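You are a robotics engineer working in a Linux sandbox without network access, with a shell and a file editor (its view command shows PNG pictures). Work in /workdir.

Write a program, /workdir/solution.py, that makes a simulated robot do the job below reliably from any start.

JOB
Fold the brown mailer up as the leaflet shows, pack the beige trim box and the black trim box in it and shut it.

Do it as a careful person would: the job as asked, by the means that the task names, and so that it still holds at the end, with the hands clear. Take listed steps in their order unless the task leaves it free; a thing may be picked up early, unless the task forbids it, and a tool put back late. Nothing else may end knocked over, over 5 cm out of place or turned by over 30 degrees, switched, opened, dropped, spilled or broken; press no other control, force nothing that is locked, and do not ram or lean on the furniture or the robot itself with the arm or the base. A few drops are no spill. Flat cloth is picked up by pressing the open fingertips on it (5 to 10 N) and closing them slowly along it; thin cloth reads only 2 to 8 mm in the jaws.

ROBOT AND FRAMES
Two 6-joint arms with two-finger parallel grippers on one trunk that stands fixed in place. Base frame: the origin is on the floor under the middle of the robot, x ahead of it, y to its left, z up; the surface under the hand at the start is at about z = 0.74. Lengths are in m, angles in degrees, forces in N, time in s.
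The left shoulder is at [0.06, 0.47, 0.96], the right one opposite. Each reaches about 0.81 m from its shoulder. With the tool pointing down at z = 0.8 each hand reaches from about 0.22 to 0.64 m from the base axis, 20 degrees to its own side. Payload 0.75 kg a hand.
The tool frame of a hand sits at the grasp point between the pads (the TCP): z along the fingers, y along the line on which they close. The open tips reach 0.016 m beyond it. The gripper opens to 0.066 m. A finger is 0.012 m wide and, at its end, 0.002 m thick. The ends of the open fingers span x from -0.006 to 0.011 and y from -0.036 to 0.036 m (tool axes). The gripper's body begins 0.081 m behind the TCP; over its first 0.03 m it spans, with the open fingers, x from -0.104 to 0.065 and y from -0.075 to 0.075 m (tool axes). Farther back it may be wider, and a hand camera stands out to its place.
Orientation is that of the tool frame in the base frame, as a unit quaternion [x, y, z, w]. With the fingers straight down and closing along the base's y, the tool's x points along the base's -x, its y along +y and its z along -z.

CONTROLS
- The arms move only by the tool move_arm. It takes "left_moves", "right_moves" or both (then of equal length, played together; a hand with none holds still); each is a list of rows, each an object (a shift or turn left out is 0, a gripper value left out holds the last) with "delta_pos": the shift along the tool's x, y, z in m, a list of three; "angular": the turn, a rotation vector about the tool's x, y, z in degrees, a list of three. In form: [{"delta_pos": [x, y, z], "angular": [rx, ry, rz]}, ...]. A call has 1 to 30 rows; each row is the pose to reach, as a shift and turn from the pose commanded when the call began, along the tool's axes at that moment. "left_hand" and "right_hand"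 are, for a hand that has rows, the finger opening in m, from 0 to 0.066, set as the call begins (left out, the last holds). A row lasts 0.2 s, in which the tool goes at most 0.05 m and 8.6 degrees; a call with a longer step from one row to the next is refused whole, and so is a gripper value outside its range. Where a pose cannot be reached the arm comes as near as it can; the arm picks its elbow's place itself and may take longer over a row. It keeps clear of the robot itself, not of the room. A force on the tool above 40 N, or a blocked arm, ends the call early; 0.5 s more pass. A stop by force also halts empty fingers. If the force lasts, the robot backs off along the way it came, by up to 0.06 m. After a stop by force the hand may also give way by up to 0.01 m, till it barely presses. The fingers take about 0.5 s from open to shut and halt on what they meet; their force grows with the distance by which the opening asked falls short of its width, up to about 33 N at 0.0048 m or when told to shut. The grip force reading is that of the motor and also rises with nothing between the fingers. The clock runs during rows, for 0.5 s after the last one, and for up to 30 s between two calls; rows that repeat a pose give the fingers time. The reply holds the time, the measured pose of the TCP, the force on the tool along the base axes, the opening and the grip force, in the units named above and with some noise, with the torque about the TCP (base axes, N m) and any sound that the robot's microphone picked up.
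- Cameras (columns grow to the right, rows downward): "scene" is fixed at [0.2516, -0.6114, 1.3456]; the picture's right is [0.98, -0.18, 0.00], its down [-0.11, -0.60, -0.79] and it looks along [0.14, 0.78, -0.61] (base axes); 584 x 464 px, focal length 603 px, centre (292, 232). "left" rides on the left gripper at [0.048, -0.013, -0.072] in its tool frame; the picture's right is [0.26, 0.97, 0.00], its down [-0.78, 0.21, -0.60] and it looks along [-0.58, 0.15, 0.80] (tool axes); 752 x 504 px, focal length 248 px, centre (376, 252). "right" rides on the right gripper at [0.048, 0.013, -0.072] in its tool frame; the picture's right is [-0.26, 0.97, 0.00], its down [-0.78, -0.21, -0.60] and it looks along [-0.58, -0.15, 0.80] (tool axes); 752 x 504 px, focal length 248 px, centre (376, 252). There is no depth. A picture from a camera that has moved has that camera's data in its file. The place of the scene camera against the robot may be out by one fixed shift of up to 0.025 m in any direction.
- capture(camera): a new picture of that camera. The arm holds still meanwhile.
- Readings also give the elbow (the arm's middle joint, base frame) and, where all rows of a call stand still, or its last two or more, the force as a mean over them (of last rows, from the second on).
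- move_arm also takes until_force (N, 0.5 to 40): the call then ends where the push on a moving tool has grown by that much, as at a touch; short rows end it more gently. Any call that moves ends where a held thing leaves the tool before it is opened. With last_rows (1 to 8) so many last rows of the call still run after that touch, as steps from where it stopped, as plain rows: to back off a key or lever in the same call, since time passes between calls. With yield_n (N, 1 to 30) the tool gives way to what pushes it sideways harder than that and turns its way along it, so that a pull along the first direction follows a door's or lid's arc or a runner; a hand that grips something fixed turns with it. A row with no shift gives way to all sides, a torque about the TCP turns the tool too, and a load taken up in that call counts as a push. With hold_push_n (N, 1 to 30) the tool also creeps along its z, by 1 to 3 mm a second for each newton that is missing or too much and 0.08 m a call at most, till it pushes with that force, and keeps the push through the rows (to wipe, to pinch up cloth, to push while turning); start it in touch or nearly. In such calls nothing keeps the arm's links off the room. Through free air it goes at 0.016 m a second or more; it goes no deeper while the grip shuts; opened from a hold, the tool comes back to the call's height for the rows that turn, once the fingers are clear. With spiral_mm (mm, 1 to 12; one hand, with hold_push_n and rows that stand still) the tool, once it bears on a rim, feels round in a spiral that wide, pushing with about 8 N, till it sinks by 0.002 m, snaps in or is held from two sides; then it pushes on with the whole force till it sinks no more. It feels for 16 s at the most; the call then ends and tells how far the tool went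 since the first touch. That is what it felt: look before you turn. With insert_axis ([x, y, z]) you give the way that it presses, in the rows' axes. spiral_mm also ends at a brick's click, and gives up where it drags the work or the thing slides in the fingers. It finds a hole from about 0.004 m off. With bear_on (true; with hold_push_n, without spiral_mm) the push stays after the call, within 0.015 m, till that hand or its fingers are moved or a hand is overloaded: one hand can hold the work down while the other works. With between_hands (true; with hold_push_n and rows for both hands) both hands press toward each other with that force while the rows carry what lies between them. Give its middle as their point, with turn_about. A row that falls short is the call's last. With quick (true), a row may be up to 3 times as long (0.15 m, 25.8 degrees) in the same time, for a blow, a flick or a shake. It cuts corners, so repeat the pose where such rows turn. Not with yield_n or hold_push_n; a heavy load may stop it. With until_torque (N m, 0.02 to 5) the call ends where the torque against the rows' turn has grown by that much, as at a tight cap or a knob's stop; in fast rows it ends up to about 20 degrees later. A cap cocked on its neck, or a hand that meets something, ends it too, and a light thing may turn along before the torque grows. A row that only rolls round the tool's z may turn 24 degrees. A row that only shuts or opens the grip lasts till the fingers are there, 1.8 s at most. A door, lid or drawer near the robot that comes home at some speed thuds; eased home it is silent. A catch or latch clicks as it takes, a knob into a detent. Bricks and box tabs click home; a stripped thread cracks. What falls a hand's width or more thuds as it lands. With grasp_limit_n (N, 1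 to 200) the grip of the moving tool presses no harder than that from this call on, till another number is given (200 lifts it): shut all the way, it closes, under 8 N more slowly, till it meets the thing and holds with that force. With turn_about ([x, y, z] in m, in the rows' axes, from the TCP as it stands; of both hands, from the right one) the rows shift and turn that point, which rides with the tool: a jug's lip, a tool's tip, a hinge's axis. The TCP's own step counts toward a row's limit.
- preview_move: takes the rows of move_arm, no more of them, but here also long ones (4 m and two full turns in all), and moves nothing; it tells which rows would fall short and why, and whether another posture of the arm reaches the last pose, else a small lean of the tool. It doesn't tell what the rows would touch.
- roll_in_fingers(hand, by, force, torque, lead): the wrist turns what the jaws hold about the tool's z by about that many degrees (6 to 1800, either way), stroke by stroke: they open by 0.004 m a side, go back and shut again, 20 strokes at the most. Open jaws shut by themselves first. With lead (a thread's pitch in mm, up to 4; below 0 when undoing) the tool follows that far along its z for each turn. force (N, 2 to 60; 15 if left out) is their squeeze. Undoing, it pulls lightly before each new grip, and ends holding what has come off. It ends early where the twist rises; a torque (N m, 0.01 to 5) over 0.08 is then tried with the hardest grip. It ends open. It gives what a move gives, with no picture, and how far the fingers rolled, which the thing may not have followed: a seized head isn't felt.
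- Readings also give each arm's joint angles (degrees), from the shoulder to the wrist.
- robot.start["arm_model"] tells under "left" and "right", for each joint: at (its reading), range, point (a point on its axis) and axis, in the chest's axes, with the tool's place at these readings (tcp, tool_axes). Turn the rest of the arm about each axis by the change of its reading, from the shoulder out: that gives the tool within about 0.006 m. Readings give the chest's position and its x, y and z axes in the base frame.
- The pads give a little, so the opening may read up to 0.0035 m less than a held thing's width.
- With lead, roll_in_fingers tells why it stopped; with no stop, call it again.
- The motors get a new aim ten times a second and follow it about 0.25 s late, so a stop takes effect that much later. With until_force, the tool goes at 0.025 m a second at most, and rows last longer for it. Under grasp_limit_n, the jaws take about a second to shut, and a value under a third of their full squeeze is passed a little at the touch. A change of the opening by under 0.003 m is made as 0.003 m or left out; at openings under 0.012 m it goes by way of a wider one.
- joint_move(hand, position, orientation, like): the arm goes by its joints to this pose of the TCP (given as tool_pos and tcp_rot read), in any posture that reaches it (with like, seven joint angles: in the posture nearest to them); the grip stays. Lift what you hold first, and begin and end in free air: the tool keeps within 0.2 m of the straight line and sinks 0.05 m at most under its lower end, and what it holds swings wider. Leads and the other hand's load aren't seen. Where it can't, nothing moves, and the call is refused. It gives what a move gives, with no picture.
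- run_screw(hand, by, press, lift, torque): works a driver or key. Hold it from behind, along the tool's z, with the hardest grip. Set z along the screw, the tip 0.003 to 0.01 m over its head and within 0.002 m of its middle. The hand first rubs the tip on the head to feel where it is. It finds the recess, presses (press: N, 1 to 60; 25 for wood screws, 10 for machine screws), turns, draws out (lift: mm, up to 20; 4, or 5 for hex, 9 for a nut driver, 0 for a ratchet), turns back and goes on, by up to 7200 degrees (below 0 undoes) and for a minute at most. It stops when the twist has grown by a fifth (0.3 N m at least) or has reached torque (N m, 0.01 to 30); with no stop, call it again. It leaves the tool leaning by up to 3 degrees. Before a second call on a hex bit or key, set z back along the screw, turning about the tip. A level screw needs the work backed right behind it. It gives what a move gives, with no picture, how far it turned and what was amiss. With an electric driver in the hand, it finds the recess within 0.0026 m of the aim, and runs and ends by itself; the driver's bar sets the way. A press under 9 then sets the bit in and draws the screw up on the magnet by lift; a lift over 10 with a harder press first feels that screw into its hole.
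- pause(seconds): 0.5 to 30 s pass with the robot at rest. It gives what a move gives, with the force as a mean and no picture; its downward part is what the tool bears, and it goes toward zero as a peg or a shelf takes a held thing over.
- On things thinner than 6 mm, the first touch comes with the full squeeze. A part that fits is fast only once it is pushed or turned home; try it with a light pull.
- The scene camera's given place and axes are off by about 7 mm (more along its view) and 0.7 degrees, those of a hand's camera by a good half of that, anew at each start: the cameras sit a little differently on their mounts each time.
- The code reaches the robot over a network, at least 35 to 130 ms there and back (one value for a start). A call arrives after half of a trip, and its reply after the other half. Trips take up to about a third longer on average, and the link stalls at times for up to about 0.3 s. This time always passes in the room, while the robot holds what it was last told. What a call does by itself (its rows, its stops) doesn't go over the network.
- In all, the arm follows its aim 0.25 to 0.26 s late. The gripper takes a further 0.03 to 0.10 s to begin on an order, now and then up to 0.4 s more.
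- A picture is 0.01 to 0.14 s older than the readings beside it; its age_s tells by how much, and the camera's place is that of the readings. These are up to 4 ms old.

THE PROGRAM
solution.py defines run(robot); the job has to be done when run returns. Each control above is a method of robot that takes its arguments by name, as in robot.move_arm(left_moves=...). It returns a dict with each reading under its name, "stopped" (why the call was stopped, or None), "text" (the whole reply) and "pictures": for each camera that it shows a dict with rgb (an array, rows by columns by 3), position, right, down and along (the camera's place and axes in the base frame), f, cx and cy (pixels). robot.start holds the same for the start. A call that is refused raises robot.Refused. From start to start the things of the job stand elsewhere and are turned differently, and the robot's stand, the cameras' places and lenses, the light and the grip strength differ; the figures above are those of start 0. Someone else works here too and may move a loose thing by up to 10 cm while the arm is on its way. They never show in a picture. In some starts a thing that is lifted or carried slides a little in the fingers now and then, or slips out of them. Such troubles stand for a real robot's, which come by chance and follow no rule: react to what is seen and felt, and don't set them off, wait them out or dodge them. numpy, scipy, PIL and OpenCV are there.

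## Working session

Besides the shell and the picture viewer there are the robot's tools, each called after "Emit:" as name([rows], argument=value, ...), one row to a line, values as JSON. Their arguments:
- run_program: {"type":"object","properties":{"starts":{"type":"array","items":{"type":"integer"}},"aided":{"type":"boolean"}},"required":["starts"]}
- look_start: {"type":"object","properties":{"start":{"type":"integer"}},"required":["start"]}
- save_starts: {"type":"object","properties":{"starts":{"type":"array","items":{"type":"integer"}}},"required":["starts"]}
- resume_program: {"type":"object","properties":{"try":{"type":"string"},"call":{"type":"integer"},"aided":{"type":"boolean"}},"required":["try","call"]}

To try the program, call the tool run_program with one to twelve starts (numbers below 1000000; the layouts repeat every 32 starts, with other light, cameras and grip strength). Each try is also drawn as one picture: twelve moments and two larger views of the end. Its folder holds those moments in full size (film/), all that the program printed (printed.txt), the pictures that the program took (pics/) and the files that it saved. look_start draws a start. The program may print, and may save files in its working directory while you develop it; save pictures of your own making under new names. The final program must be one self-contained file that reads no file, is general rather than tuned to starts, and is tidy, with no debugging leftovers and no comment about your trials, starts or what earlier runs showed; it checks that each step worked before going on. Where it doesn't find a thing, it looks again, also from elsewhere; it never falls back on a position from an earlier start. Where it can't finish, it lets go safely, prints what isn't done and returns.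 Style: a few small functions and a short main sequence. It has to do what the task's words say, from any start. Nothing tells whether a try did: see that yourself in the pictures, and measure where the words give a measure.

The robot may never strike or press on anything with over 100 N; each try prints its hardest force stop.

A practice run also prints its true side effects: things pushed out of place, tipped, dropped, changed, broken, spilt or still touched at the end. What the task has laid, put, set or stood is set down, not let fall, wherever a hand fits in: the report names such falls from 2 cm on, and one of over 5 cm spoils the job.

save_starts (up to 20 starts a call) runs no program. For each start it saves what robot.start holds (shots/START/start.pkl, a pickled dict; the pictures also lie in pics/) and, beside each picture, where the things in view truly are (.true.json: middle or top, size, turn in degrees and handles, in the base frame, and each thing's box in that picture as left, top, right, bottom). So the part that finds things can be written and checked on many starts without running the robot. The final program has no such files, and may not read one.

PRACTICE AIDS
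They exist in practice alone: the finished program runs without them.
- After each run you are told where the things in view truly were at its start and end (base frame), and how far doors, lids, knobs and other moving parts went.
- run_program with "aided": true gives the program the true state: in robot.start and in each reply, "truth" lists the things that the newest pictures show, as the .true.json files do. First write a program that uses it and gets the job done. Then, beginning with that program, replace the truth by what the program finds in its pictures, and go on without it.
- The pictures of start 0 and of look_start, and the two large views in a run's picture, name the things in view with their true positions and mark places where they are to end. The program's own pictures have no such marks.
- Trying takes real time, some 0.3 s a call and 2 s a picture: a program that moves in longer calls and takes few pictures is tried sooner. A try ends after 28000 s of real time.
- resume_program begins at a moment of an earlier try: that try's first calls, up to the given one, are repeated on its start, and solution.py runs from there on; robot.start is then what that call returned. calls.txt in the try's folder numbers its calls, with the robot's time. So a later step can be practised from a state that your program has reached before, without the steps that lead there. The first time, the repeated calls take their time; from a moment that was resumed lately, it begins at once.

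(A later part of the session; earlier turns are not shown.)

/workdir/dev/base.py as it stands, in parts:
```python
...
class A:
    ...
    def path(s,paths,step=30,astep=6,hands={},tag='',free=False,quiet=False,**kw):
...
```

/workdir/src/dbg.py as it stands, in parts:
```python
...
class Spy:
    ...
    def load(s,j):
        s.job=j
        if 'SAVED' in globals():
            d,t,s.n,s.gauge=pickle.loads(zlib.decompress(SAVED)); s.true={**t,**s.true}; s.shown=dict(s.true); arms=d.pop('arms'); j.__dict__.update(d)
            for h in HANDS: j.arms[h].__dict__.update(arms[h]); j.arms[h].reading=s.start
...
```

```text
truly, at the start (base frame, m): brown mailer middle [0.311, 0.169, 0.741], turned -79.0 degrees; trim box middle [0.324, -0.138, 0.75], turned 88.0 degrees; brown mailer inside top [0.315, 0.17, 0.743], turned -79.0 degrees; trim box middle [0.571, -0.009, 0.75], turned 165.0 degrees; brown mailer back wall middle [0.395, 0.185, 0.741], turned to -0.0 degrees (shut 90.0, open 0.0); brown mailer left back ear middle [0.373, 0.292, 0.741], turned to 0.0 degrees (shut 90.0, open 0.0); brown mailer lid middle [0.477, 0.201, 0.741], turned to -0.0 degrees (shut 90.0, open 0.0); brown mailer right inner wall middle [0.346, -0.016, 0.741], turned to 0.0 degrees (shut 90.0, open 0.0); brown mailer left lid wing middle [0.459, 0.3, 0.741], turned to 0.0 degrees (shut 90.0, open 0.0); brown mailer right wall top middle [0.34, 0.017, 0.741], turned to 0.0 degrees (shut 90.0, open 0.0); brown mailer left outer wall middle [0.289, 0.287, 0.741], turned to -0.0 degrees (shut 90.0, open 0.0); brown mailer right back ear middle [0.414, 0.078, 0.741], turned to 0.0 degrees (shut 90.0, open 0.0); brown mailer left wall top middle [0.282, 0.322, 0.741], turned to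 0.0 degrees (shut 90.0, open 0.0); brown mailer right outer wall middle [0.333, 0.052, 0.741], turned to -0.0 degrees (shut 90.0, open 0.0); brown mailer right lid wing middle [0.496, 0.103, 0.741], turned to 0.0 degrees (shut 90.0, open 0.0); brown mailer tuck flap middle [0.556, 0.216, 0.741], turned to -0.0 degrees (shut 90.0, open 0.0)
truly, at the end (base frame, m): brown mailer right wall top middle [0.371, 0.003, 0.805], turned to 90.2 degrees (shut 90.0, open 0.0); brown mailer left wall top middle [0.378, 0.173, 0.804], turned to 90.7 degrees (shut 90.0, open 0.0); brown mailer right outer wall middle [0.371, 0.0, 0.773], turned to 89.6 degrees (shut 90.0, open 0.0); brown mailer left outer wall middle [0.379, 0.176, 0.773], turned to 89.6 degrees (shut 90.0, open 0.0); brown mailer right lid wing middle [0.372, 0.013, 0.779], turned to 93.9 degrees (shut 90.0, open 0.0); brown mailer right inner wall middle [0.371, 0.007, 0.774], turned to 89.2 degrees (shut 90.0, open 0.0); brown mailer left lid wing middle [0.379, 0.163, 0.779], turned to 94.7 degrees (shut 90.0, open 0.0); brown mailer left inner wall middle [0.378, 0.169, 0.773], turned to 88.6 degrees (shut 90.0, open 0.0); brown mailer lid middle [0.375, 0.088, 0.802], turned to 91.3 degrees (shut 90.0, open 0.0); brown mailer front wall middle [0.32, 0.09, 0.773], turned to 89.2 degrees (shut 90.0, open 0.0); brown mailer back wall middle [0.428, 0.086, 0.773], turned to 91.1 degrees (shut 90.0, open 0.0); leather swatch middle [0.273, 0.59, 0.758], turned -90.0 degrees; swatch rest middle [0.39, 0.59, 0.748], turned -90.0 degrees; leather swatch middle [0.429, 0.59, 0.758], turned -90.0 degrees; leather swatch middle [0.507, 0.59, 0.758], turned -90.0 degrees
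truly, parts that move: brown mailer back wall turns from 90 (shut) to 0 (open) degrees: -0 at the start, -0 to 147.5 on the way, 91.1 at the end; brown mailer left back ear turns from 90 (shut) to 0 (open) degrees: 0 at the start, -27.4 to 164.7 on the way, 89.5 at the end; brown mailer lid turns from 90 (shut) to 0 (open) degrees: -0 at the start, -8.8 to 91.3 on the way, 91.3 at the end; brown mailer right inner wall turns from 90 (shut) to 0 (open) degrees: 0 at the start, 0 to 110.1 on the way, 89.2 at the end; brown mailer left lid wing turns from 90 (shut) to 0 (open) degrees: 0 at the start, 0 to 165.3 on the way, 94.7 at the end; brown mailer right wall top turns from 90 (shut) to 0 (open) degrees: 0 at the start, -0.3 to 95.6 on the way, 90.2 at the end; brown mailer left outer wall turns from 90 (shut) to 0 (open) degrees: -0 at the start, -0.1 to 90.6 on the way, 89.6 at the end; brown mailer right back ear turns from 90 (shut) to 0 (open) degrees: 0 at the start, -26.7 to 161.5 on the way, 90 at the end
set_aside: the box is not in the jaws
set_aside: the box had to be drawn nearer first
The mailer is shut.

start 422: the program ran to its end; ended at 1549 s after 763 calls; force stops 0; side effects: none; picture: runs/124_start422/film.png
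truly, at the start (base frame, m): brown mailer middle [0.332, 0.098, 0.741], turned -100.0 degrees; trim box middle [0.41, -0.209, 0.75], turned 123.0 degrees; brown mailer inside top [0.336, 0.098, 0.743], turned -100.0 degrees; trim box middle [0.511, -0.202, 0.75], turned 163.0 degrees; brown mailer back wall middle [0.416, 0.084, 0.741], turned to -0.0 degrees (shut 90.0, open 0.0); brown mailer front wall middle [0.248, 0.113, 0.741], turned to 0.0 degrees (shut 90.0, open 0.0); brown mailer left outer wall middle [0.353, 0.217, 0.741], turned to -0.0 degrees (shut 90.0, open 0.0); brown mailer left back ear middle [0.433, 0.191, 0.741], turned to 0.0 degrees (shut 90.0, open 0.0); brown mailer left front ear middle [0.268, 0.22, 0.741], turned to -0.0 degrees (shut 90.0, open 0.0); brown mailer right outer wall middle [0.311, -0.02, 0.741], turned to -0.0 degrees (shut 90.0, open 0.0); brown mailer left wall top middle [0.359, 0.251, 0.741], turned to 0.0 degrees (shut 90.0, open 0.0); brown mailer right back ear middle [0.395, -0.023, 0.741], turned to 0.0 degrees (shut 90.0, open 0.0); brown mailer right front ear middle [0.23, 0.006, 0.741], turned to -0.0 degrees (shut 90.0, open 0.0); brown mailer right inner wall middle [0.299, -0.088, 0.741], turned to 0.0 degrees (shut 90.0, open 0.0); brown mailer lid middle [0.499, 0.069, 0.741], turned to -0.0 degrees (shut 90.0, open 0.0); brown mailer right wall top middle [0.305, -0.054, 0.741], turned to 0.0 degrees (shut 90.0, open 0.0)
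truly, at the end (base frame, m): brown mailer left wall top middle [0.378, 0.116, 0.805], turned to 90.4 degrees (shut 90.0, open 0.0); brown mailer right wall top middle [0.37, -0.054, 0.805], turned to 90.4 degrees (shut 90.0, open 0.0); brown mailer left outer wall middle [0.378, 0.119, 0.773], turned to 89.6 degrees (shut 90.0, open 0.0); brown mailer right outer wall middle [0.37, -0.057, 0.773], turned to 89.6 degrees (shut 90.0, open 0.0); brown mailer left lid wing middle [0.378, 0.106, 0.779], turned to 95.8 degrees (shut 90.0, open 0.0); brown mailer left inner wall middle [0.377, 0.112, 0.773], turned to 89.0 degrees (shut 90.0, open 0.0); brown mailer right lid wing middle [0.372, -0.043, 0.779], turned to 98.0 degrees (shut 90.0, open 0.0); brown mailer right inner wall middle [0.37, -0.05, 0.773], turned to 89.0 degrees (shut 90.0, open 0.0); brown mailer lid middle [0.374, 0.031, 0.802], turned to 91.5 degrees (shut 90.0, open 0.0); brown mailer front wall middle [0.32, 0.033, 0.773], turned to 89.4 degrees (shut 90.0, open 0.0); brown mailer back wall middle [0.427, 0.029, 0.773], turned to 91.0 degrees (shut 90.0, open 0.0); leather swatch middle [0.273, 0.49, 0.758], turned -90.0 degrees; leather swatch middle [0.351, 0.49, 0.758], turned -90.0 degrees; swatch rest middle [0.39, 0.49, 0.748], turned -90.0 degrees; leather swatch middle [0.429, 0.49, 0.758], turned -90.0 degrees; leather swatch middle [0.507, 0.49, 0.758], turned -90.0 degrees
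truly, parts that move: brown mailer back wall turns from 90 (shut) to 0 (open) degrees: -0 at the start, -0 to 148.9 on the way, 91 at the end; brown mailer front wall turns from 90 (shut) to 0 (open) degrees: 0 at the start, 0 to 141.5 on the way, 89.4 at the end; brown mailer left outer wall turns from 90 (shut) to 0 (open) degrees: -0 at the start, -0 to 90.6 on the way, 89.6 at the end; brown mailer left back ear turns from 90 (shut) to 0 (open) degrees: 0 at the start, -30.6 to 170 on the way, 89.5 at the end; brown mailer left front ear turns from 90 (shut) to 0 (open) degrees: -0 at the start, -15.8 to 164.5 on the way, 89.5 at the end; brown mailer right outer wall turns from 90 (shut) to 0 (open) degrees: -0 at the start, -0.1 to 90.6 on the way, 89.6 at the end; brown mailer left wall top turns from 90 (shut) to 0 (open) degrees: 0 at the start, -0.1 to 99.3 on the way, 90.4 at the end; brown mailer right back ear turns from 90 (shut) to 0 (open) degrees: 0 at the start, -30 to 159.4 on the way, 89.5 at the end
The mailer is shut.

start 423: the program ran to its end; ended at 1551 s after 765 calls; force stops 0; side effects: none; picture: runs/124_start423/film.png
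truly, at the start (base frame, m): brown mailer middle [0.318, 0.105, 0.741], turned -125.0 degrees; trim box middle [0.284, -0.199, 0.75], turned -11.0 degrees; brown mailer inside top [0.321, 0.103, 0.743], turned -125.0 degrees; trim box middle [0.384, -0.236, 0.75], turned 145.0 degrees; brown mailer back wall middle [0.388, 0.055, 0.741], turned to -0.0 degrees (shut 90.0, open 0.0); brown mailer front wall middle [0.249, 0.154, 0.741], turned to 0.0 degrees (shut 90.0, open 0.0); brown mailer left outer wall middle [0.388, 0.203, 0.741], turned to -0.0 degrees (shut 90.0, open 0.0); brown mailer left back ear middle [0.45, 0.145, 0.741], turned to 0.0 degrees (shut 90.0, open 0.0); brown mailer right outer wall middle [0.248, 0.007, 0.741], turned to -0.0 degrees (shut 90.0, open 0.0); brown mailer right back ear middle [0.323, -0.032, 0.741], turned to 0.0 degrees (shut 90.0, open 0.0); brown mailer left front ear middle [0.313, 0.242, 0.741], turned to -0.0 degrees (shut 90.0, open 0.0); brown mailer lid middle [0.456, 0.007, 0.741], turned to -0.0 degrees (shut 90.0, open 0.0); brown mailer right front ear middle [0.186, 0.065, 0.741], turned to -0.0 degrees (shut 90.0, open 0.0); brown mailer left wall top middle [0.408, 0.231, 0.741], turned to 0.0 degrees (shut 90.0, open 0.0); brown mailer right wall top middle [0.228, -0.021, 0.741], turned to 0.0 degrees (shut 90.0, open 0.0); brown mailer right lid wing middle [0.398, -0.075, 0.741], turned to 0.0 degrees (shut 90.0, open 0.0)
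truly, at the end (base frame, m): brown mailer right wall top middle [0.371, -0.046, 0.805], turned to 89.8 degrees (shut 90.0, open 0.0); brown mailer left wall top middle [0.377, 0.125, 0.805], turned to 89.4 degrees (shut 90.0, open 0.0); brown mailer right outer wall middle [0.371, -0.049, 0.773], turned to 89.6 degrees (shut 90.0, open 0.0); brown mailer left outer wall middle [0.378, 0.128, 0.773], turned to 89.6 degrees (shut 90.0, open 0.0); brown mailer right lid wing middle [0.373, -0.035, 0.779], turned to 95.8 degrees (shut 90.0, open 0.0); brown mailer right inner wall middle [0.371, -0.042, 0.774], turned to 89.6 degrees (shut 90.0, open 0.0); brown mailer left lid wing middle [0.378, 0.114, 0.779], turned to 95.8 degrees (shut 90.0, open 0.0); brown mailer left inner wall middle [0.377, 0.121, 0.774], turned to 90.0 degrees (shut 90.0, open 0.0); brown mailer lid middle [0.375, 0.039, 0.802], turned to 91.3 degrees (shut 90.0, open 0.0); brown mailer front wall middle [0.32, 0.041, 0.773], turned to 89.2 degrees (shut 90.0, open 0.0); brown mailer tuck flap middle [0.323, 0.041, 0.772], turned to 88.3 degrees (shut 90.0, open 0.0); brown mailer back wall middle [0.428, 0.037, 0.773], turned to 91.1 degrees (shut 90.0, open 0.0); leather swatch middle [0.301, 0.54, 0.758], turned -90.0 degrees; leather swatch middle [0.223, 0.54, 0.758], turned -90.0 degrees; swatch rest middle [0.34, 0.54, 0.748], turned -90.0 degrees; medium strap bundle middle [0.59, -0.48, 0.978], turned 2.0 degrees
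truly, parts that move: brown mailer back wall turns from 90 (shut) to 0 (open) degrees: -0 at the start, -0 to 147.4 on the way, 91.1 at the end; brown mailer front wall turns from 90 (shut) to 0 (open) degrees: 0 at the start, 0 to 141.8 on the way, 89.2 at the end; brown mailer left outer wall turns from 90 (shut) to 0 (open) degrees: -0 at the start, -0 to 90.7 on the way, 89.6 at the end; brown mailer left back ear turns from 90 (shut) to 0 (open) degrees: 0 at the start, -26.8 to 168 on the way, 89.5 at the end; brown mailer right outer wall turns from 90 (shut) to 0 (open) degrees: -0 at the start, -0.1 to 90.9 on the way, 89.6 at the end; brown mailer right back ear turns from 90 (shut) to 0 (open) degrees: 0 at the start, -26.2 to 161.7 on the way, 89.5 at the end; brown mailer left front ear turns from 90 (shut) to 0 (open) degrees: -0 at the start, -16.7 to 164.7 on the way, 89.5 at the end; brown mailer lid turns from 90 (shut) to 0 (open) degrees: -0 at the start, -9.4 to 91.3 on the way, 91.3 at the end
The mailer is shut.

start 429: the program ran to its end; ended at 1612 s after 808 calls; force stops 0; side effects: none; picture: runs/124_start429/film.png
truly, at the start (base frame, m): brown mailer middle [0.311, 0.225, 0.741], turned -110.0 degrees; trim box middle [0.379, -0.127, 0.75], turned -168.0 degrees; brown mailer inside top [0.315, 0.224, 0.743], turned -110.0 degrees; trim box middle [0.517, -0.083, 0.75], turned 145.0 degrees; brown mailer left inner wall middle [0.375, 0.403, 0.741], turned to 0.0 degrees (shut 90.0, open 0.0); brown mailer left wall top middle [0.364, 0.371, 0.741], turned to 0.0 degrees (shut 90.0, open 0.0); brown mailer left outer wall middle [0.352, 0.338, 0.741], turned to -0.0 degrees (shut 90.0, open 0.0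); brown mailer left back ear middle [0.427, 0.299, 0.741], turned to 0.0 degrees (shut 90.0, open 0.0); brown mailer right inner wall middle [0.247, 0.047, 0.741], turned to 0.0 degrees (shut 90.0, open 0.0); brown mailer left front ear middle [0.269, 0.356, 0.741], turned to -0.0 degrees (shut 90.0, open 0.0); brown mailer right back ear middle [0.353, 0.094, 0.741], turned to 0.0 degrees (shut 90.0, open 0.0); brown mailer left lid wing middle [0.505, 0.262, 0.741], turned to 0.0 degrees (shut 90.0, open 0.0); brown mailer right lid wing middle [0.436, 0.073, 0.741], turned to 0.0 degrees (shut 90.0, open 0.0); brown mailer right wall top middle [0.258, 0.08, 0.741], turned to 0.0 degrees (shut 90.0, open 0.0); brown mailer back wall middle [0.392, 0.196, 0.741], turned to -0.0 degrees (shut 90.0, open 0.0); brown mailer right outer wall middle [0.27, 0.112, 0.741], turned to -0.0 degrees (shut 90.0, open 0.0)
truly, at the end (base frame, m): brown mailer right wall top middle [0.37, 0.052, 0.805], turned to 89.7 degrees (shut 90.0, open 0.0); brown mailer left wall top middle [0.384, 0.221, 0.804], turned to 90.8 degrees (shut 90.0, open 0.0); brown mailer right outer wall middle [0.37, 0.048, 0.773], turned to 89.6 degrees (shut 90.0, open 0.0); brown mailer left outer wall middle [0.384, 0.225, 0.773], turned to 89.6 degrees (shut 90.0, open 0.0); brown mailer right lid wing middle [0.372, 0.063, 0.779], turned to 97.9 degrees (shut 90.0, open 0.0); brown mailer right inner wall middle [0.37, 0.055, 0.774], turned to 89.6 degrees (shut 90.0, open 0.0); brown mailer left lid wing middle [0.384, 0.212, 0.779], turned to 93.2 degrees (shut 90.0, open 0.0); brown mailer left inner wall middle [0.384, 0.218, 0.773], turned to 88.6 degrees (shut 90.0, open 0.0); brown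 mailer lid middle [0.377, 0.136, 0.802], turned to 91.3 degrees (shut 90.0, open 0.0); brown mailer front wall middle [0.323, 0.141, 0.773], turned to 89.3 degrees (shut 90.0, open 0.0); brown mailer tuck flap middle [0.326, 0.141, 0.772], turned to 88.3 degrees (shut 90.0, open 0.0); brown mailer back wall middle [0.43, 0.132, 0.773], turned to 91.1 degrees (shut 90.0, open 0.0); leather swatch middle [0.301, 0.64, 0.758], turned -90.0 degrees; leather swatch middle [0.379, 0.64, 0.758], turned -90.0 degrees; swatch rest middle [0.34, 0.64, 0.748], turned -90.0 degrees; leather swatch middle [0.223, 0.64, 0.758], turned -90.0 degrees
truly, parts that move: brown mailer left inner wall turns from 90 (shut) to 0 (open) degrees: 0 at the start, 0 to 109.8 on the way, 88.6 at the end; brown mailer left wall top turns from 90 (shut) to 0 (open) degrees: 0 at the start, -0.3 to 99.1 on the way, 90.8 at the end; brown mailer left outer wall turns from 90 (shut) to 0 (open) degrees: -0 at the start, -0 to 90.8 on the way, 89.6 at the end; brown mailer left back ear turns from 90 (shut) to 0 (open) degrees: 0 at the start, -27.3 to 169.4 on the way, 89.5 at the end; brown mailer right inner wall turns from 90 (shut) to 0 (open) degrees: 0 at the start, 0 to 107.9 on the way, 89.6 at the end; brown mailer left front ear turns from 90 (shut) to 0 (open) degrees: -0 at the start, -19.8 to 164.5 on the way, 89.5 at the end; brown mailer right back ear turns from 90 (shut) to 0 (open) degrees: 0 at the start, -26.8 to 159.9 on the way, 89.7 at the end; brown mailer left lid wing turns from 90 (shut) to 0 (open) degrees: 0 at the start, 0 to 167.5 on the way, 93.2 at the end
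The mailer is shut.
```

View /workdir/runs/124_start400/film.png

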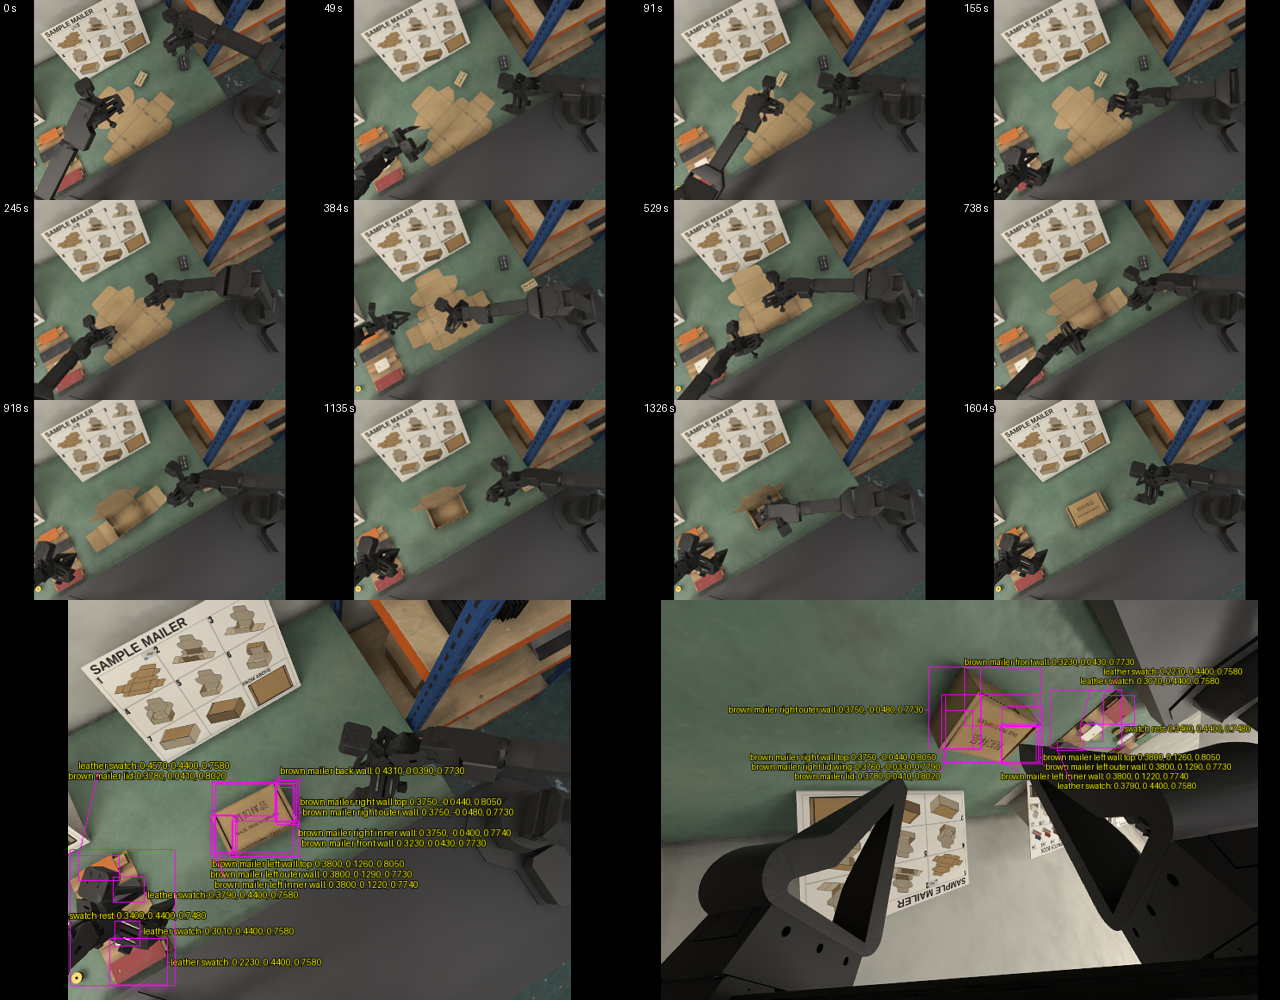

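```bash
cd /workdir && ls runs/124_start400 runs/124_start400/film && ls runs/124_start400/pics | wc -l && ls runs/124_start400/pics | tail -40 | tr '\n' ' ' && cat runs/124_start400/printed.txt && cat src/g_lid.py
```

```text
runs/124_start400:
calls.txt
film
film.png
pics
printed.txt
solution.py

runs/124_start400/film:
00_0s.png
01_49s.png
02_91s.png
03_155s.png
04_245s.png
05_384s.png
06_529s.png
07_738s.png
08_918s.png
09_1135s.png
10_1326s.png
11_1604s.png
218
669_right.json 669_right.png 686_right.json 686_right.png 690_right.json 690_right.png 693_right.json 693_right.png 697_right.json 697_right.png 716_right.json 716_right.png 720_right.json 720_right.png 723_right.json 723_right.png 727_left.json 727_left.png 728_right.json 728_right.png 751_left.json 751_left.png 752_right.json 752_right.png 772_left.json 772_left.png 773_right.json 773_right.png 794_left.json 794_left.png 795_right.json 795_right.png 815_left.json 815_left.png 816_right.json 816_right.png 837_left.json 837_left.png 838_right.json 838_right.png pack_box: the box is not in the jaws
The mailer is shut.


# ---------------------------------------------------------------- the lid

LID_HINGE, LID_LENGTH = np.array([0, 54.1, 64.3]), 104.6


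def hold_lid(job, hand):
    """Pinches the tuck flap from above, which keeps the lid upright."""
    s = SIDE[hand]
    grip = Goal(job.on("tuck", s * 28, 262, CARD / 2), tilted(s * 42, 0, -s * 90))
    job.travel(hand, shifted(grip, s * 130, -30, 55), shifted(grip, s * 50, 0, 50), opening=56)
    job.reach(hand, shifted(grip, s * 24, 0, 30))
    job.move(hand, grip, step=10)
    job.pinch(hand)
    job.move(hand, Goal((s * 28, 52, 209), grip.axes, (0, 0, -5)), step=5)
    job.believe({"back": 90, "lid": 0, "tuck": 0})


def let_lid_go(job, hand):
    s = SIDE[hand]
    job.relax(hand)
    job.jaws(hand, 50)
    job.move(hand, shifted(job.aim(hand), s * 50, 0, 50))
    job.park(hand, shifted(job.aim(hand), s * 70, -30, 10))


def fold_wing(job, hand):
    """Sweeps a wing forwards with the front finger, then squeezes it against the lid."""
    s, wing = SIDE[hand], f"{hand} wing"

    def axes(lean=55):
        return tilted(s * lean, 0, -s * 90)

    def at(angle, gap=3, force=0):
        panel, share = folded({**job.mailer, wing: angle})[wing], np.clip(angle / 90, 0, 1)
        point = place(panel, (s * (121 - 6 * share), 161 + 18 * share, -gap))
        return Goal(point, axes(35 + 20 * share), panel[:3, 2] * force, s * 34)

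    start = min(job.mailer[wing], 75)
    hold_lid(job, OTHER[hand])
    job.travel(hand, Goal((s * 175, 10, 200), axes(35)), shifted(at(start, 22), s * 30, 0, 50), opening=OPEN)
    job.reach(hand, at(start, 16))
    job.move(hand, *[at(angle, force=2) for angle in np.linspace(start, 135, 10)], step=6)
    job.move(hand, Goal(job.on("lid", s * 42, 177, 4), axes()), opening=12 if start < 45 else 9)
    job.pause(4)
    job.move(hand, Goal(job.on("lid", s * 46, 177, 24), axes()), opening=60)
    job.move(hand, Goal(job.on("lid", s * 120, 215, 30), axes(50)), step=12)
    job.park(hand, Goal((s * 170, -10, 200), axes(35)))
    let_lid_go(job, OTHER[hand])


def hold_wall(job):
    """Presses on the top of the right wall, outside the lid's way."""
    job.press("right", Goal((84, -5, 66), tilted(47)), 12, above=45)
    if job.tip("right")[2] < 60:
        raise Missed("the fingers slipped off the wall")


def on_tuck(lid, tuck, u, r, gap=0):
    """A point r along the tuck flap and gap off its outer face, with the lid and the flap at these angles."""
    return LID_HINGE + turn(x=lid) @ ((u, 0, LID_LENGTH) + turn(x=tuck) @ (0, gap, r))


def fold_tuck(job):
    """Takes the tuck flap by its faces and bends it past square, with the lid leant back."""
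    def at(lid, tuck, r=30, u=-15):
        return Goal(on_tuck(lid, tuck, u, r), turn(x=lid + tuck) @ tilted(-16, 0, 90))

    now = job.mailer["back"] + job.mailer["lid"] - 90, job.mailer["tuck"]
    hold_wall(job)
    job.travel("left", at(*now, 100, -110), at(*now, 85, -40), opening=50)
    job.reach("left", at(*now, 65, -25))
    job.move("left", at(*now), step=10)
    job.pinch("left", 25)
    job.move("left", *[at(lid, tuck) for lid, tuck in ((0, 20), (-4, 44), (-8, 66), (-12, 87), (-16, 109))
                       if tuck > now[1]], step=8)
    job.pause(4)
    job.move("left", at(-8, 75), at(-3, 55), step=10)
    job.jaws("left", 30)
    job.move("left", at(-3, 55, 85))
    job.park("left", at(-3, 40, 100, -110))
    job.lift("right", 130)
    job.park("right")


# As the lid comes down: its angle, the tuck flap's angle and the hand's pitch.
CRADLE = ((6, 114, 3), (20, 115, 5), (32, 115, 10), (45, 116, 16), (55, 117, 20), (61, 116, 22),
          (67, 112, 22), (72, 106, 22))


def lid_axes(pitch):
    return turn(x=pitch) @ tilted(-15, 0, 90)


def on_lid(lid, pitch, force=0, gap=1.3):
    """The goal with the rear finger on the lid at this angle."""
    return Goal(LID_HINGE + turn(x=lid) @ (10, gap, 78), lid_axes(pitch), (0, 0, -force), 22)


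def lower_lid(job, lid, tuck):
    """Brings the lid down with one finger on it, while the other steers the tuck flap in behind the front wall."""
    def on_flap(lid, tuck, pitch, opening, r, gap=1.3, force=0):
        return Goal(on_tuck(lid, tuck, 10, r, gap), lid_axes(pitch), (0, force / 3, -force), -opening / 2)

    def cradled(lid, tuck, pitch, force=3.5):
        return on_flap(lid, tuck, pitch, 44, (44 * cos(lid - pitch) - 1.8) / sin(tuck), force=force)

    pitch = np.interp(lid, (6, 55), (0, 20))
    above = on_flap(lid, tuck, pitch, OPEN, 75, 30)
    job.travel("left", shifted(above, -110, -10, 20), above, opening=OPEN)
    job.reach("left", on_flap(lid, tuck, pitch, OPEN, 47, 14))
    bend = [on_flap(lid + 1, angle, pitch, OPEN, 46, force=1) for angle in np.linspace(tuck, 114, 5)]
    job.move("left", *bend, step=6)
    job.move("left", cradled(max(lid, 6), 114, max(pitch, 3), 1), opening=44)
    job.move("left", *[cradled(*key) for key in CRADLE if key[0] > lid], on_lid(75, 14, 4), on_lid(80, 5, 4), step=6)


def shut_lid(job):
    """Lowers the lid and presses it home."""
    lid = job.mailer["back"] + job.mailer["lid"] - 90
    hold_wall(job)
    if lid < 66:
        lower_lid(job, lid, job.mailer["tuck"])
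    else:
        job.travel("left", shifted(on_lid(lid, 0), -80, 0, 90), on_lid(lid, 0, gap=30), opening=44)
    job.move("left", on_lid(85, 0, 4), on_lid(90, -3, 5), on_lid(90, -3, 8), step=4)
    job.pause(8)
    for hand in HANDS:
        job.lift(hand, 130)
        job.park(hand)


def close(job):
    """Folds the wings and the tuck flap, and shuts the lid."""
    y = max(job.edge + 370, 38)
    lay_at(job, 368, y, -87 - y / 20)
    for side in ("right", "left"):
        fold(job, {f"{side} wing": 89}, fold_wing, side)
    fold(job, {"tuck": 42}, fold_tuck)
    fold(job, {"lid": 85}, shut_lid, besides={"lid": 91, "tuck": 88})
```

```bash
cd /workdir && cat src/f_boxes.py
```

```text
# ---------------------------------------------------------------- the trim boxes

SQUARE = on_table(0, 0, -90)
LEAST_ROOM = 5
# Points on the outside of a hand: the fingers, the rail they run on and the cameras.
HULL = np.array([(x, side * y, z) for side in (-1, 1) for x, y, z in (
    (0, 45, -10), (0, 58, -45), (28, 76, -81), (-28, 76, -81), (28, 40, -81), (67, 25, -80), (-104, 25, -98),
    (-112, 25, -125), (-60, 25, -110))])
# Blocks that the standing mailer fills, as middle and half size.
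MAILER_BLOCKS = (((0, 0, 0), (90, 56, 66)), ((0, 85, 110), (130, 34, 116)))


def survey(job, aside=0):
    """Two views from the right hand that cover the table's right part."""
    views = []
    for pitch in (-12, 35):
        job.travel("right", moved(np.linalg.inv(job.where) @ SQUARE, Goal((150 + aside, 325, 260), tilted(0, pitch))))
        views += job.views(["right"])
    return views


def find_boxes(job, count):
    """The places (x, y, yaw) of the boxes on the table. If some are missing, they are sought from elsewhere too."""
    views = []
    for aside in (0, -90, 40):
        views += survey(job, aside)
        job.edge = job.edge or find_edge(views)
        boxes = BoxFinder(views, job.mailer, job.edge).boxes()
        if len(boxes) >= count:
            break
    return boxes


def spot_box(job, box):
    """Finds a box anew from close above it."""
    finder = BoxFinder(job.views(["right"]), job.mailer, job.edge)
    seen = finder.fit(*box[:2])
    seen[2] = box[2] + (seen[2] - box[2] + 90) % 180 - 90
    if not finder.is_box(seen):
        raise Missed("the box has moved")
    return seen


def room(job, joints, standing):
    """How far the right arm keeps from the rack beside the table, the trunk, its limits and the standing mailer."""
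    if joints is None:
        return -100
    tool, points, _ = chain("right", joints)
    hull, arm = place(tool, HULL), np.linspace(points[2], points[3], 12)

    def from_rack(some):
        return np.hypot(np.maximum(385 - some[:, 0], 0), np.maximum(some[:, 1] - job.edge + 18, 0)).min()

    gaps = [from_rack(hull), from_rack(arm) - 35, np.hypot(*np.maximum(hull[:, ::2] - (170, 840), 0).T).min(),
            points[3, 0] - 175, 2 * (joints[2] - 25), 2 * (joints[4] - 15), 2 * (170 - abs(joints[[3, 5]]).max())]
    local = place(np.linalg.inv(job.where), hull)
    gaps += [(abs(local - middle) - half).max(axis=1).min() for middle, half in MAILER_BLOCKS if standing]
    return min(gaps)


def room_along(job, goals, standing):
    """The least room on the way from the right arm's present posture to the first goal, and straight on to the rest."""
    tools = [tool_at(moved(job.where, goal)) for goal in goals]
    postures = [joints_for("right", part_way(a, b, share))
                for a, b in zip(tools, tools[1:]) for share in np.linspace(0, 1, 9)]
    if any(joints is None for joints in postures) or abs(np.diff(postures, axis=0)).max() > 90:
        return -100
    postures += list(np.linspace(job.arms["right"].joints, postures[0], 12))
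    return min(room(job, joints, standing) for joints in postures)


def astride(job, box, pitch, lean=0, w=0):
    """The goal with the open jaws astride a box, the wrist pitched along its length."""
    return shifted(moved(np.linalg.inv(job.where) @ on_table(*box), Goal((0, 0, 5), tilted(lean, pitch, 180))), w=w)


def plan_carry(job, box, way_from, standing):
    """The roomiest way to take a box and carry it on: its room, the box's place as taken, the pitch and the lean."""
    def rate(box, pitch, lean):
        goals = [astride(job, box, pitch, lean, w) for w in (70, 0)]
        goals += way_from(goals[-1], pitch)[:3 if standing else None]
        return min(room_along(job, goals, standing), 25) - (pitch - 13 + abs(lean)) / 3

    options = product((box, box + (0, 0, 180)), (13, 21, 29), (0, -10, 10))
    return max(((rate(*option), *option) for option in options), key=lambda rated: rated[0])


def roomy_spot(job, box, way_from, standing):
    """The x and the y, near a box and not too near the table's edge, at which it could well be grasped."""
    def worth(spot):
        there = min(plan_carry(job, np.append(spot, box[2] + by), way_from, standing)[0] for by in (-12, 12))
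        return min(there, 16) + (spot[1] - np.hypot(*spot - box[:2])) / 25

    return max(product(range(305, 386, 20), job.edge + np.array([70, 95, 120, 150])), key=worth)


def pull_box(job, box, spot, standing):
    """Draws a box towards a spot, under the shut fingertips."""
    way = unit(spot - box[:2]) * min(np.hypot(*spot - box[:2]) + 8, 80)

    def goals(lean, pitch, roll):
        return [moved(np.linalg.inv(job.where) @ on_table(*box[:2] + way * share, -90),
                      Goal((0, 0, w), tilted(lean, pitch, roll))) for share, w in ((0, 80), (0, 20), (1, 20), (1, 80))]

    def rate(option):
        return min(room_along(job, goals(*option), standing), 30) - np.hypot(*option[:2]) / 10

    _, first, last, _ = goals(*max(product(range(-30, 31, 10), (0, 15, 30, 45), (0, 90, -90)), key=rate))
    job.press("right", first, 4)
    job.move("right", shifted(last, push=(0, 0, -4)), step=12)
    job.lift("right", 80)


def holds_box(job):
    return 38 < job.arms["right"].opening() < 45


def check_grip(job):
    if not holds_box(job):
        raise Missed("the box is not in the jaws")


def approach_box(job, box, way_from, standing):
    """Comes over a box, and gives the goal and the pitch for taking it. One out of reach is drawn nearer."""
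    for _ in range(3):
        rating, planned, pitch, lean = plan_carry(job, box, way_from, standing)
        if rating < LEAST_ROOM:
            pull_box(job, box, roomy_spot(job, box, way_from, standing), standing)
            raise Missed("the box had to be drawn nearer first")
        job.travel("right", astride(job, planned, pitch, lean, 70), opening=OPEN)
        box = spot_box(job, planned)
        if np.all(abs(box - planned) < 15):
            return astride(job, box, pitch, lean), pitch
    raise Missed("the box has moved")


def grasp_box(job, grasp):
    """Comes down astride a box and grips it lightly."""
    job.reach("right", shifted(grasp, w=28))
    job.move("right", shifted(grasp, w=7), shifted(grasp, w=7), step=8)
    if job.tip("right")[2] > 17:
        raise Missed("a finger came down on the box")
    job.move("right", grasp, grasp, step=8)
    job.jaws("right", 0, 8)
    check_grip(job)


def carry_box(job, box, way_from, standing=False):
    """Takes a box with a light grip, carries it along a way and sets it down at the end, or else where it lay."""
    grasp, pitch = approach_box(job, box, way_from, standing)
    grasp_box(job, grasp)
    *way, above, end = way_from(grasp, pitch)
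    job.carrying = True
    try:
        for goal in way:
            job.move("right", goal, step=25)
            check_grip(job)
        with suppress(Missed):
            job.reach("right", above, step=12)
        check_grip(job)
        job.move("right", end, end, step=4)
    except Missed:
        job.pause()
        job.arms["right"].restart()
        if holds_box(job):
            job.lift("right", max(goal.point[2] for goal in way))
            job.move("right", *way[1::-1], grasp, step=12)
        job.jaws("right", 48)
        raise
    finally:
        job.carrying = False
    job.jaws("right", 48)
    job.move("right", above, way[-1], step=15)


def corners_of(box):
    return place(on_table(*box), [(u, v, 0) for u in (-21, 21) for v in (-38, 38)])[:, :2]


def set_aside(job, box, others):
    """Sets a box down along the table's right edge."""
    def free(x):
        gaps = [corners_of(other) - (x, job.edge + 50) for other in others]
        return all(gap[:, 0].min() > 45 or gap[:, 0].max() < -45 or gap[:, 1].min() > 50 for gap in gaps)

    def way_from(grasp, pitch):
        return [shifted(grasp, w=35)] + [astride(job, spot, pitch, 0, w) for w in (35, 15, 0)]

    spot = next(filter(free, range(285, 460, 5)), 460), job.edge + 50, 180
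    carry_box(job, box, way_from)
    job.lift("right", 90)


def clear_table(job):
    """Moves the boxes out of the blank's way."""
    for _ in range(16):
        boxes = sorted(find_boxes(job, 2), key=lambda box: np.hypot(*box[:2] - shoulder("right")[:2]))
        in_the_way = [i for i, box in enumerate(boxes) if corners_of(box)[:, 1].max() > job.lane() - 265]
        if not in_the_way:
            job.park("right")
            return job.look()
        job.attempt(set_aside, boxes.pop(in_the_way[0]), boxes)
    raise Stuck("a trim box stays in the way")


def way_in(grasp, pitch, u=0, w=7):
    """The way from a grasp over the right wall and down to a place in the mailer."""
    axes = tilted(3, pitch, 180)
    return [shifted(grasp, w=88), Goal((160, -35, 95), axes), Goal((u, -15, 95), axes), Goal((u, -4, 60), axes),
            Goal((u, 5, w + 19), axes), Goal((u, 6, w), axes)]


def pack_box(job, box, u, w):
    carry_box(job, box, partial(way_in, u=u, w=w), standing=True)
    job.lift("right", 110)


def look_inside(job):
    """For each u across the mailer's floor, the length along v that boxes take up."""
    job.travel("right", Goal((0, -50, 135), tilted(3, 25, 180)))
    return boxes_inside(job.views(["right"])[0], job.where)


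def free_place(taken):
    """The u and the w at which the next box can be set down: on the floor, or else on the box that lies in the way."""
    for u in (-26, 23, 28):
        if taken[abs(FLOOR_U - u) <= 21].sum() < 400:
            return u, 7
    return np.clip(np.average(FLOOR_U, weights=taken), -26, 26), 27


def pack(job):
    """Packs boxes until none is left on the table."""
    lay_at(job, 375, 38, -90)
    for _ in range(16):
        taken = look_inside(job)
        packed = round(taken.sum() / 3600)
        boxes = find_boxes(job, 2 - packed)
        if not boxes:
            break
        box = min(boxes, key=lambda box: (plan_carry(job, box, way_in, True)[0] < LEAST_ROOM, box[0]))
        if not job.attempt(pack_box, box, *free_place(taken)):
            job.look()
    if boxes or not packed:
        raise Stuck("a trim box could not be packed")
    if packed < 2:
        print("No trim box is left on the table, but only one shows in the mailer.")
    job.park("right")
    job.look()
```

```bash
cd /workdir && cat > m124.py <<'EOF'
import sys, glob, os, json, numpy as np, cv2
run=sys.argv[1]
tiles=[];ends=[]
for d in sorted(glob.glob(f'runs/{run}_start*')):
    names=sorted(os.path.basename(p) for p in glob.glob(d+'/pics/*.png'))
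    names=[n for n in names if n.split('_')[0].isdigit()]
    names.sort(key=lambda n:int(n.split('_')[0]))
    # last right picture that looks steeply down
    best=None
    for n in names:
        if 'right' not in n: continue
        j=json.load(open(d+'/pics/'+n[:-4]+'.json'))
        j=j.get('camera',j)
        pos=np.array(j['position']); 
        if pos[1]>-0.08 and 0.2<pos[0]: best=n
    im=cv2.imread(d+'/pics/'+best)
    im=cv2.resize(im[0:380,126:626],(400,304))
    cv2.putText(im,d[-3:]+' '+best,(4,18),0,0.55,(0,255,255),2)
    tiles.append(im)
    e=cv2.imread(sorted(glob.glob(d+'/film/*.png'))[-1]); e=cv2.resize(e,(400,318))
    cv2.putText(e,d[-3:],(4,18),0,0.55,(0,255,255),2); ends.append(e)
def grid(t):
    while len(t)%4: t.append(t[0]*0)
    return np.vstack([np.hstack(t[i:i+4]) for i in range(0,len(t),4)])
cv2.imwrite('inside_m.png',grid(tiles)); cv2.imwrite('ends_m.png',grid(ends))
EOF
python3 m124.py 124
```

```text
(no output)
```

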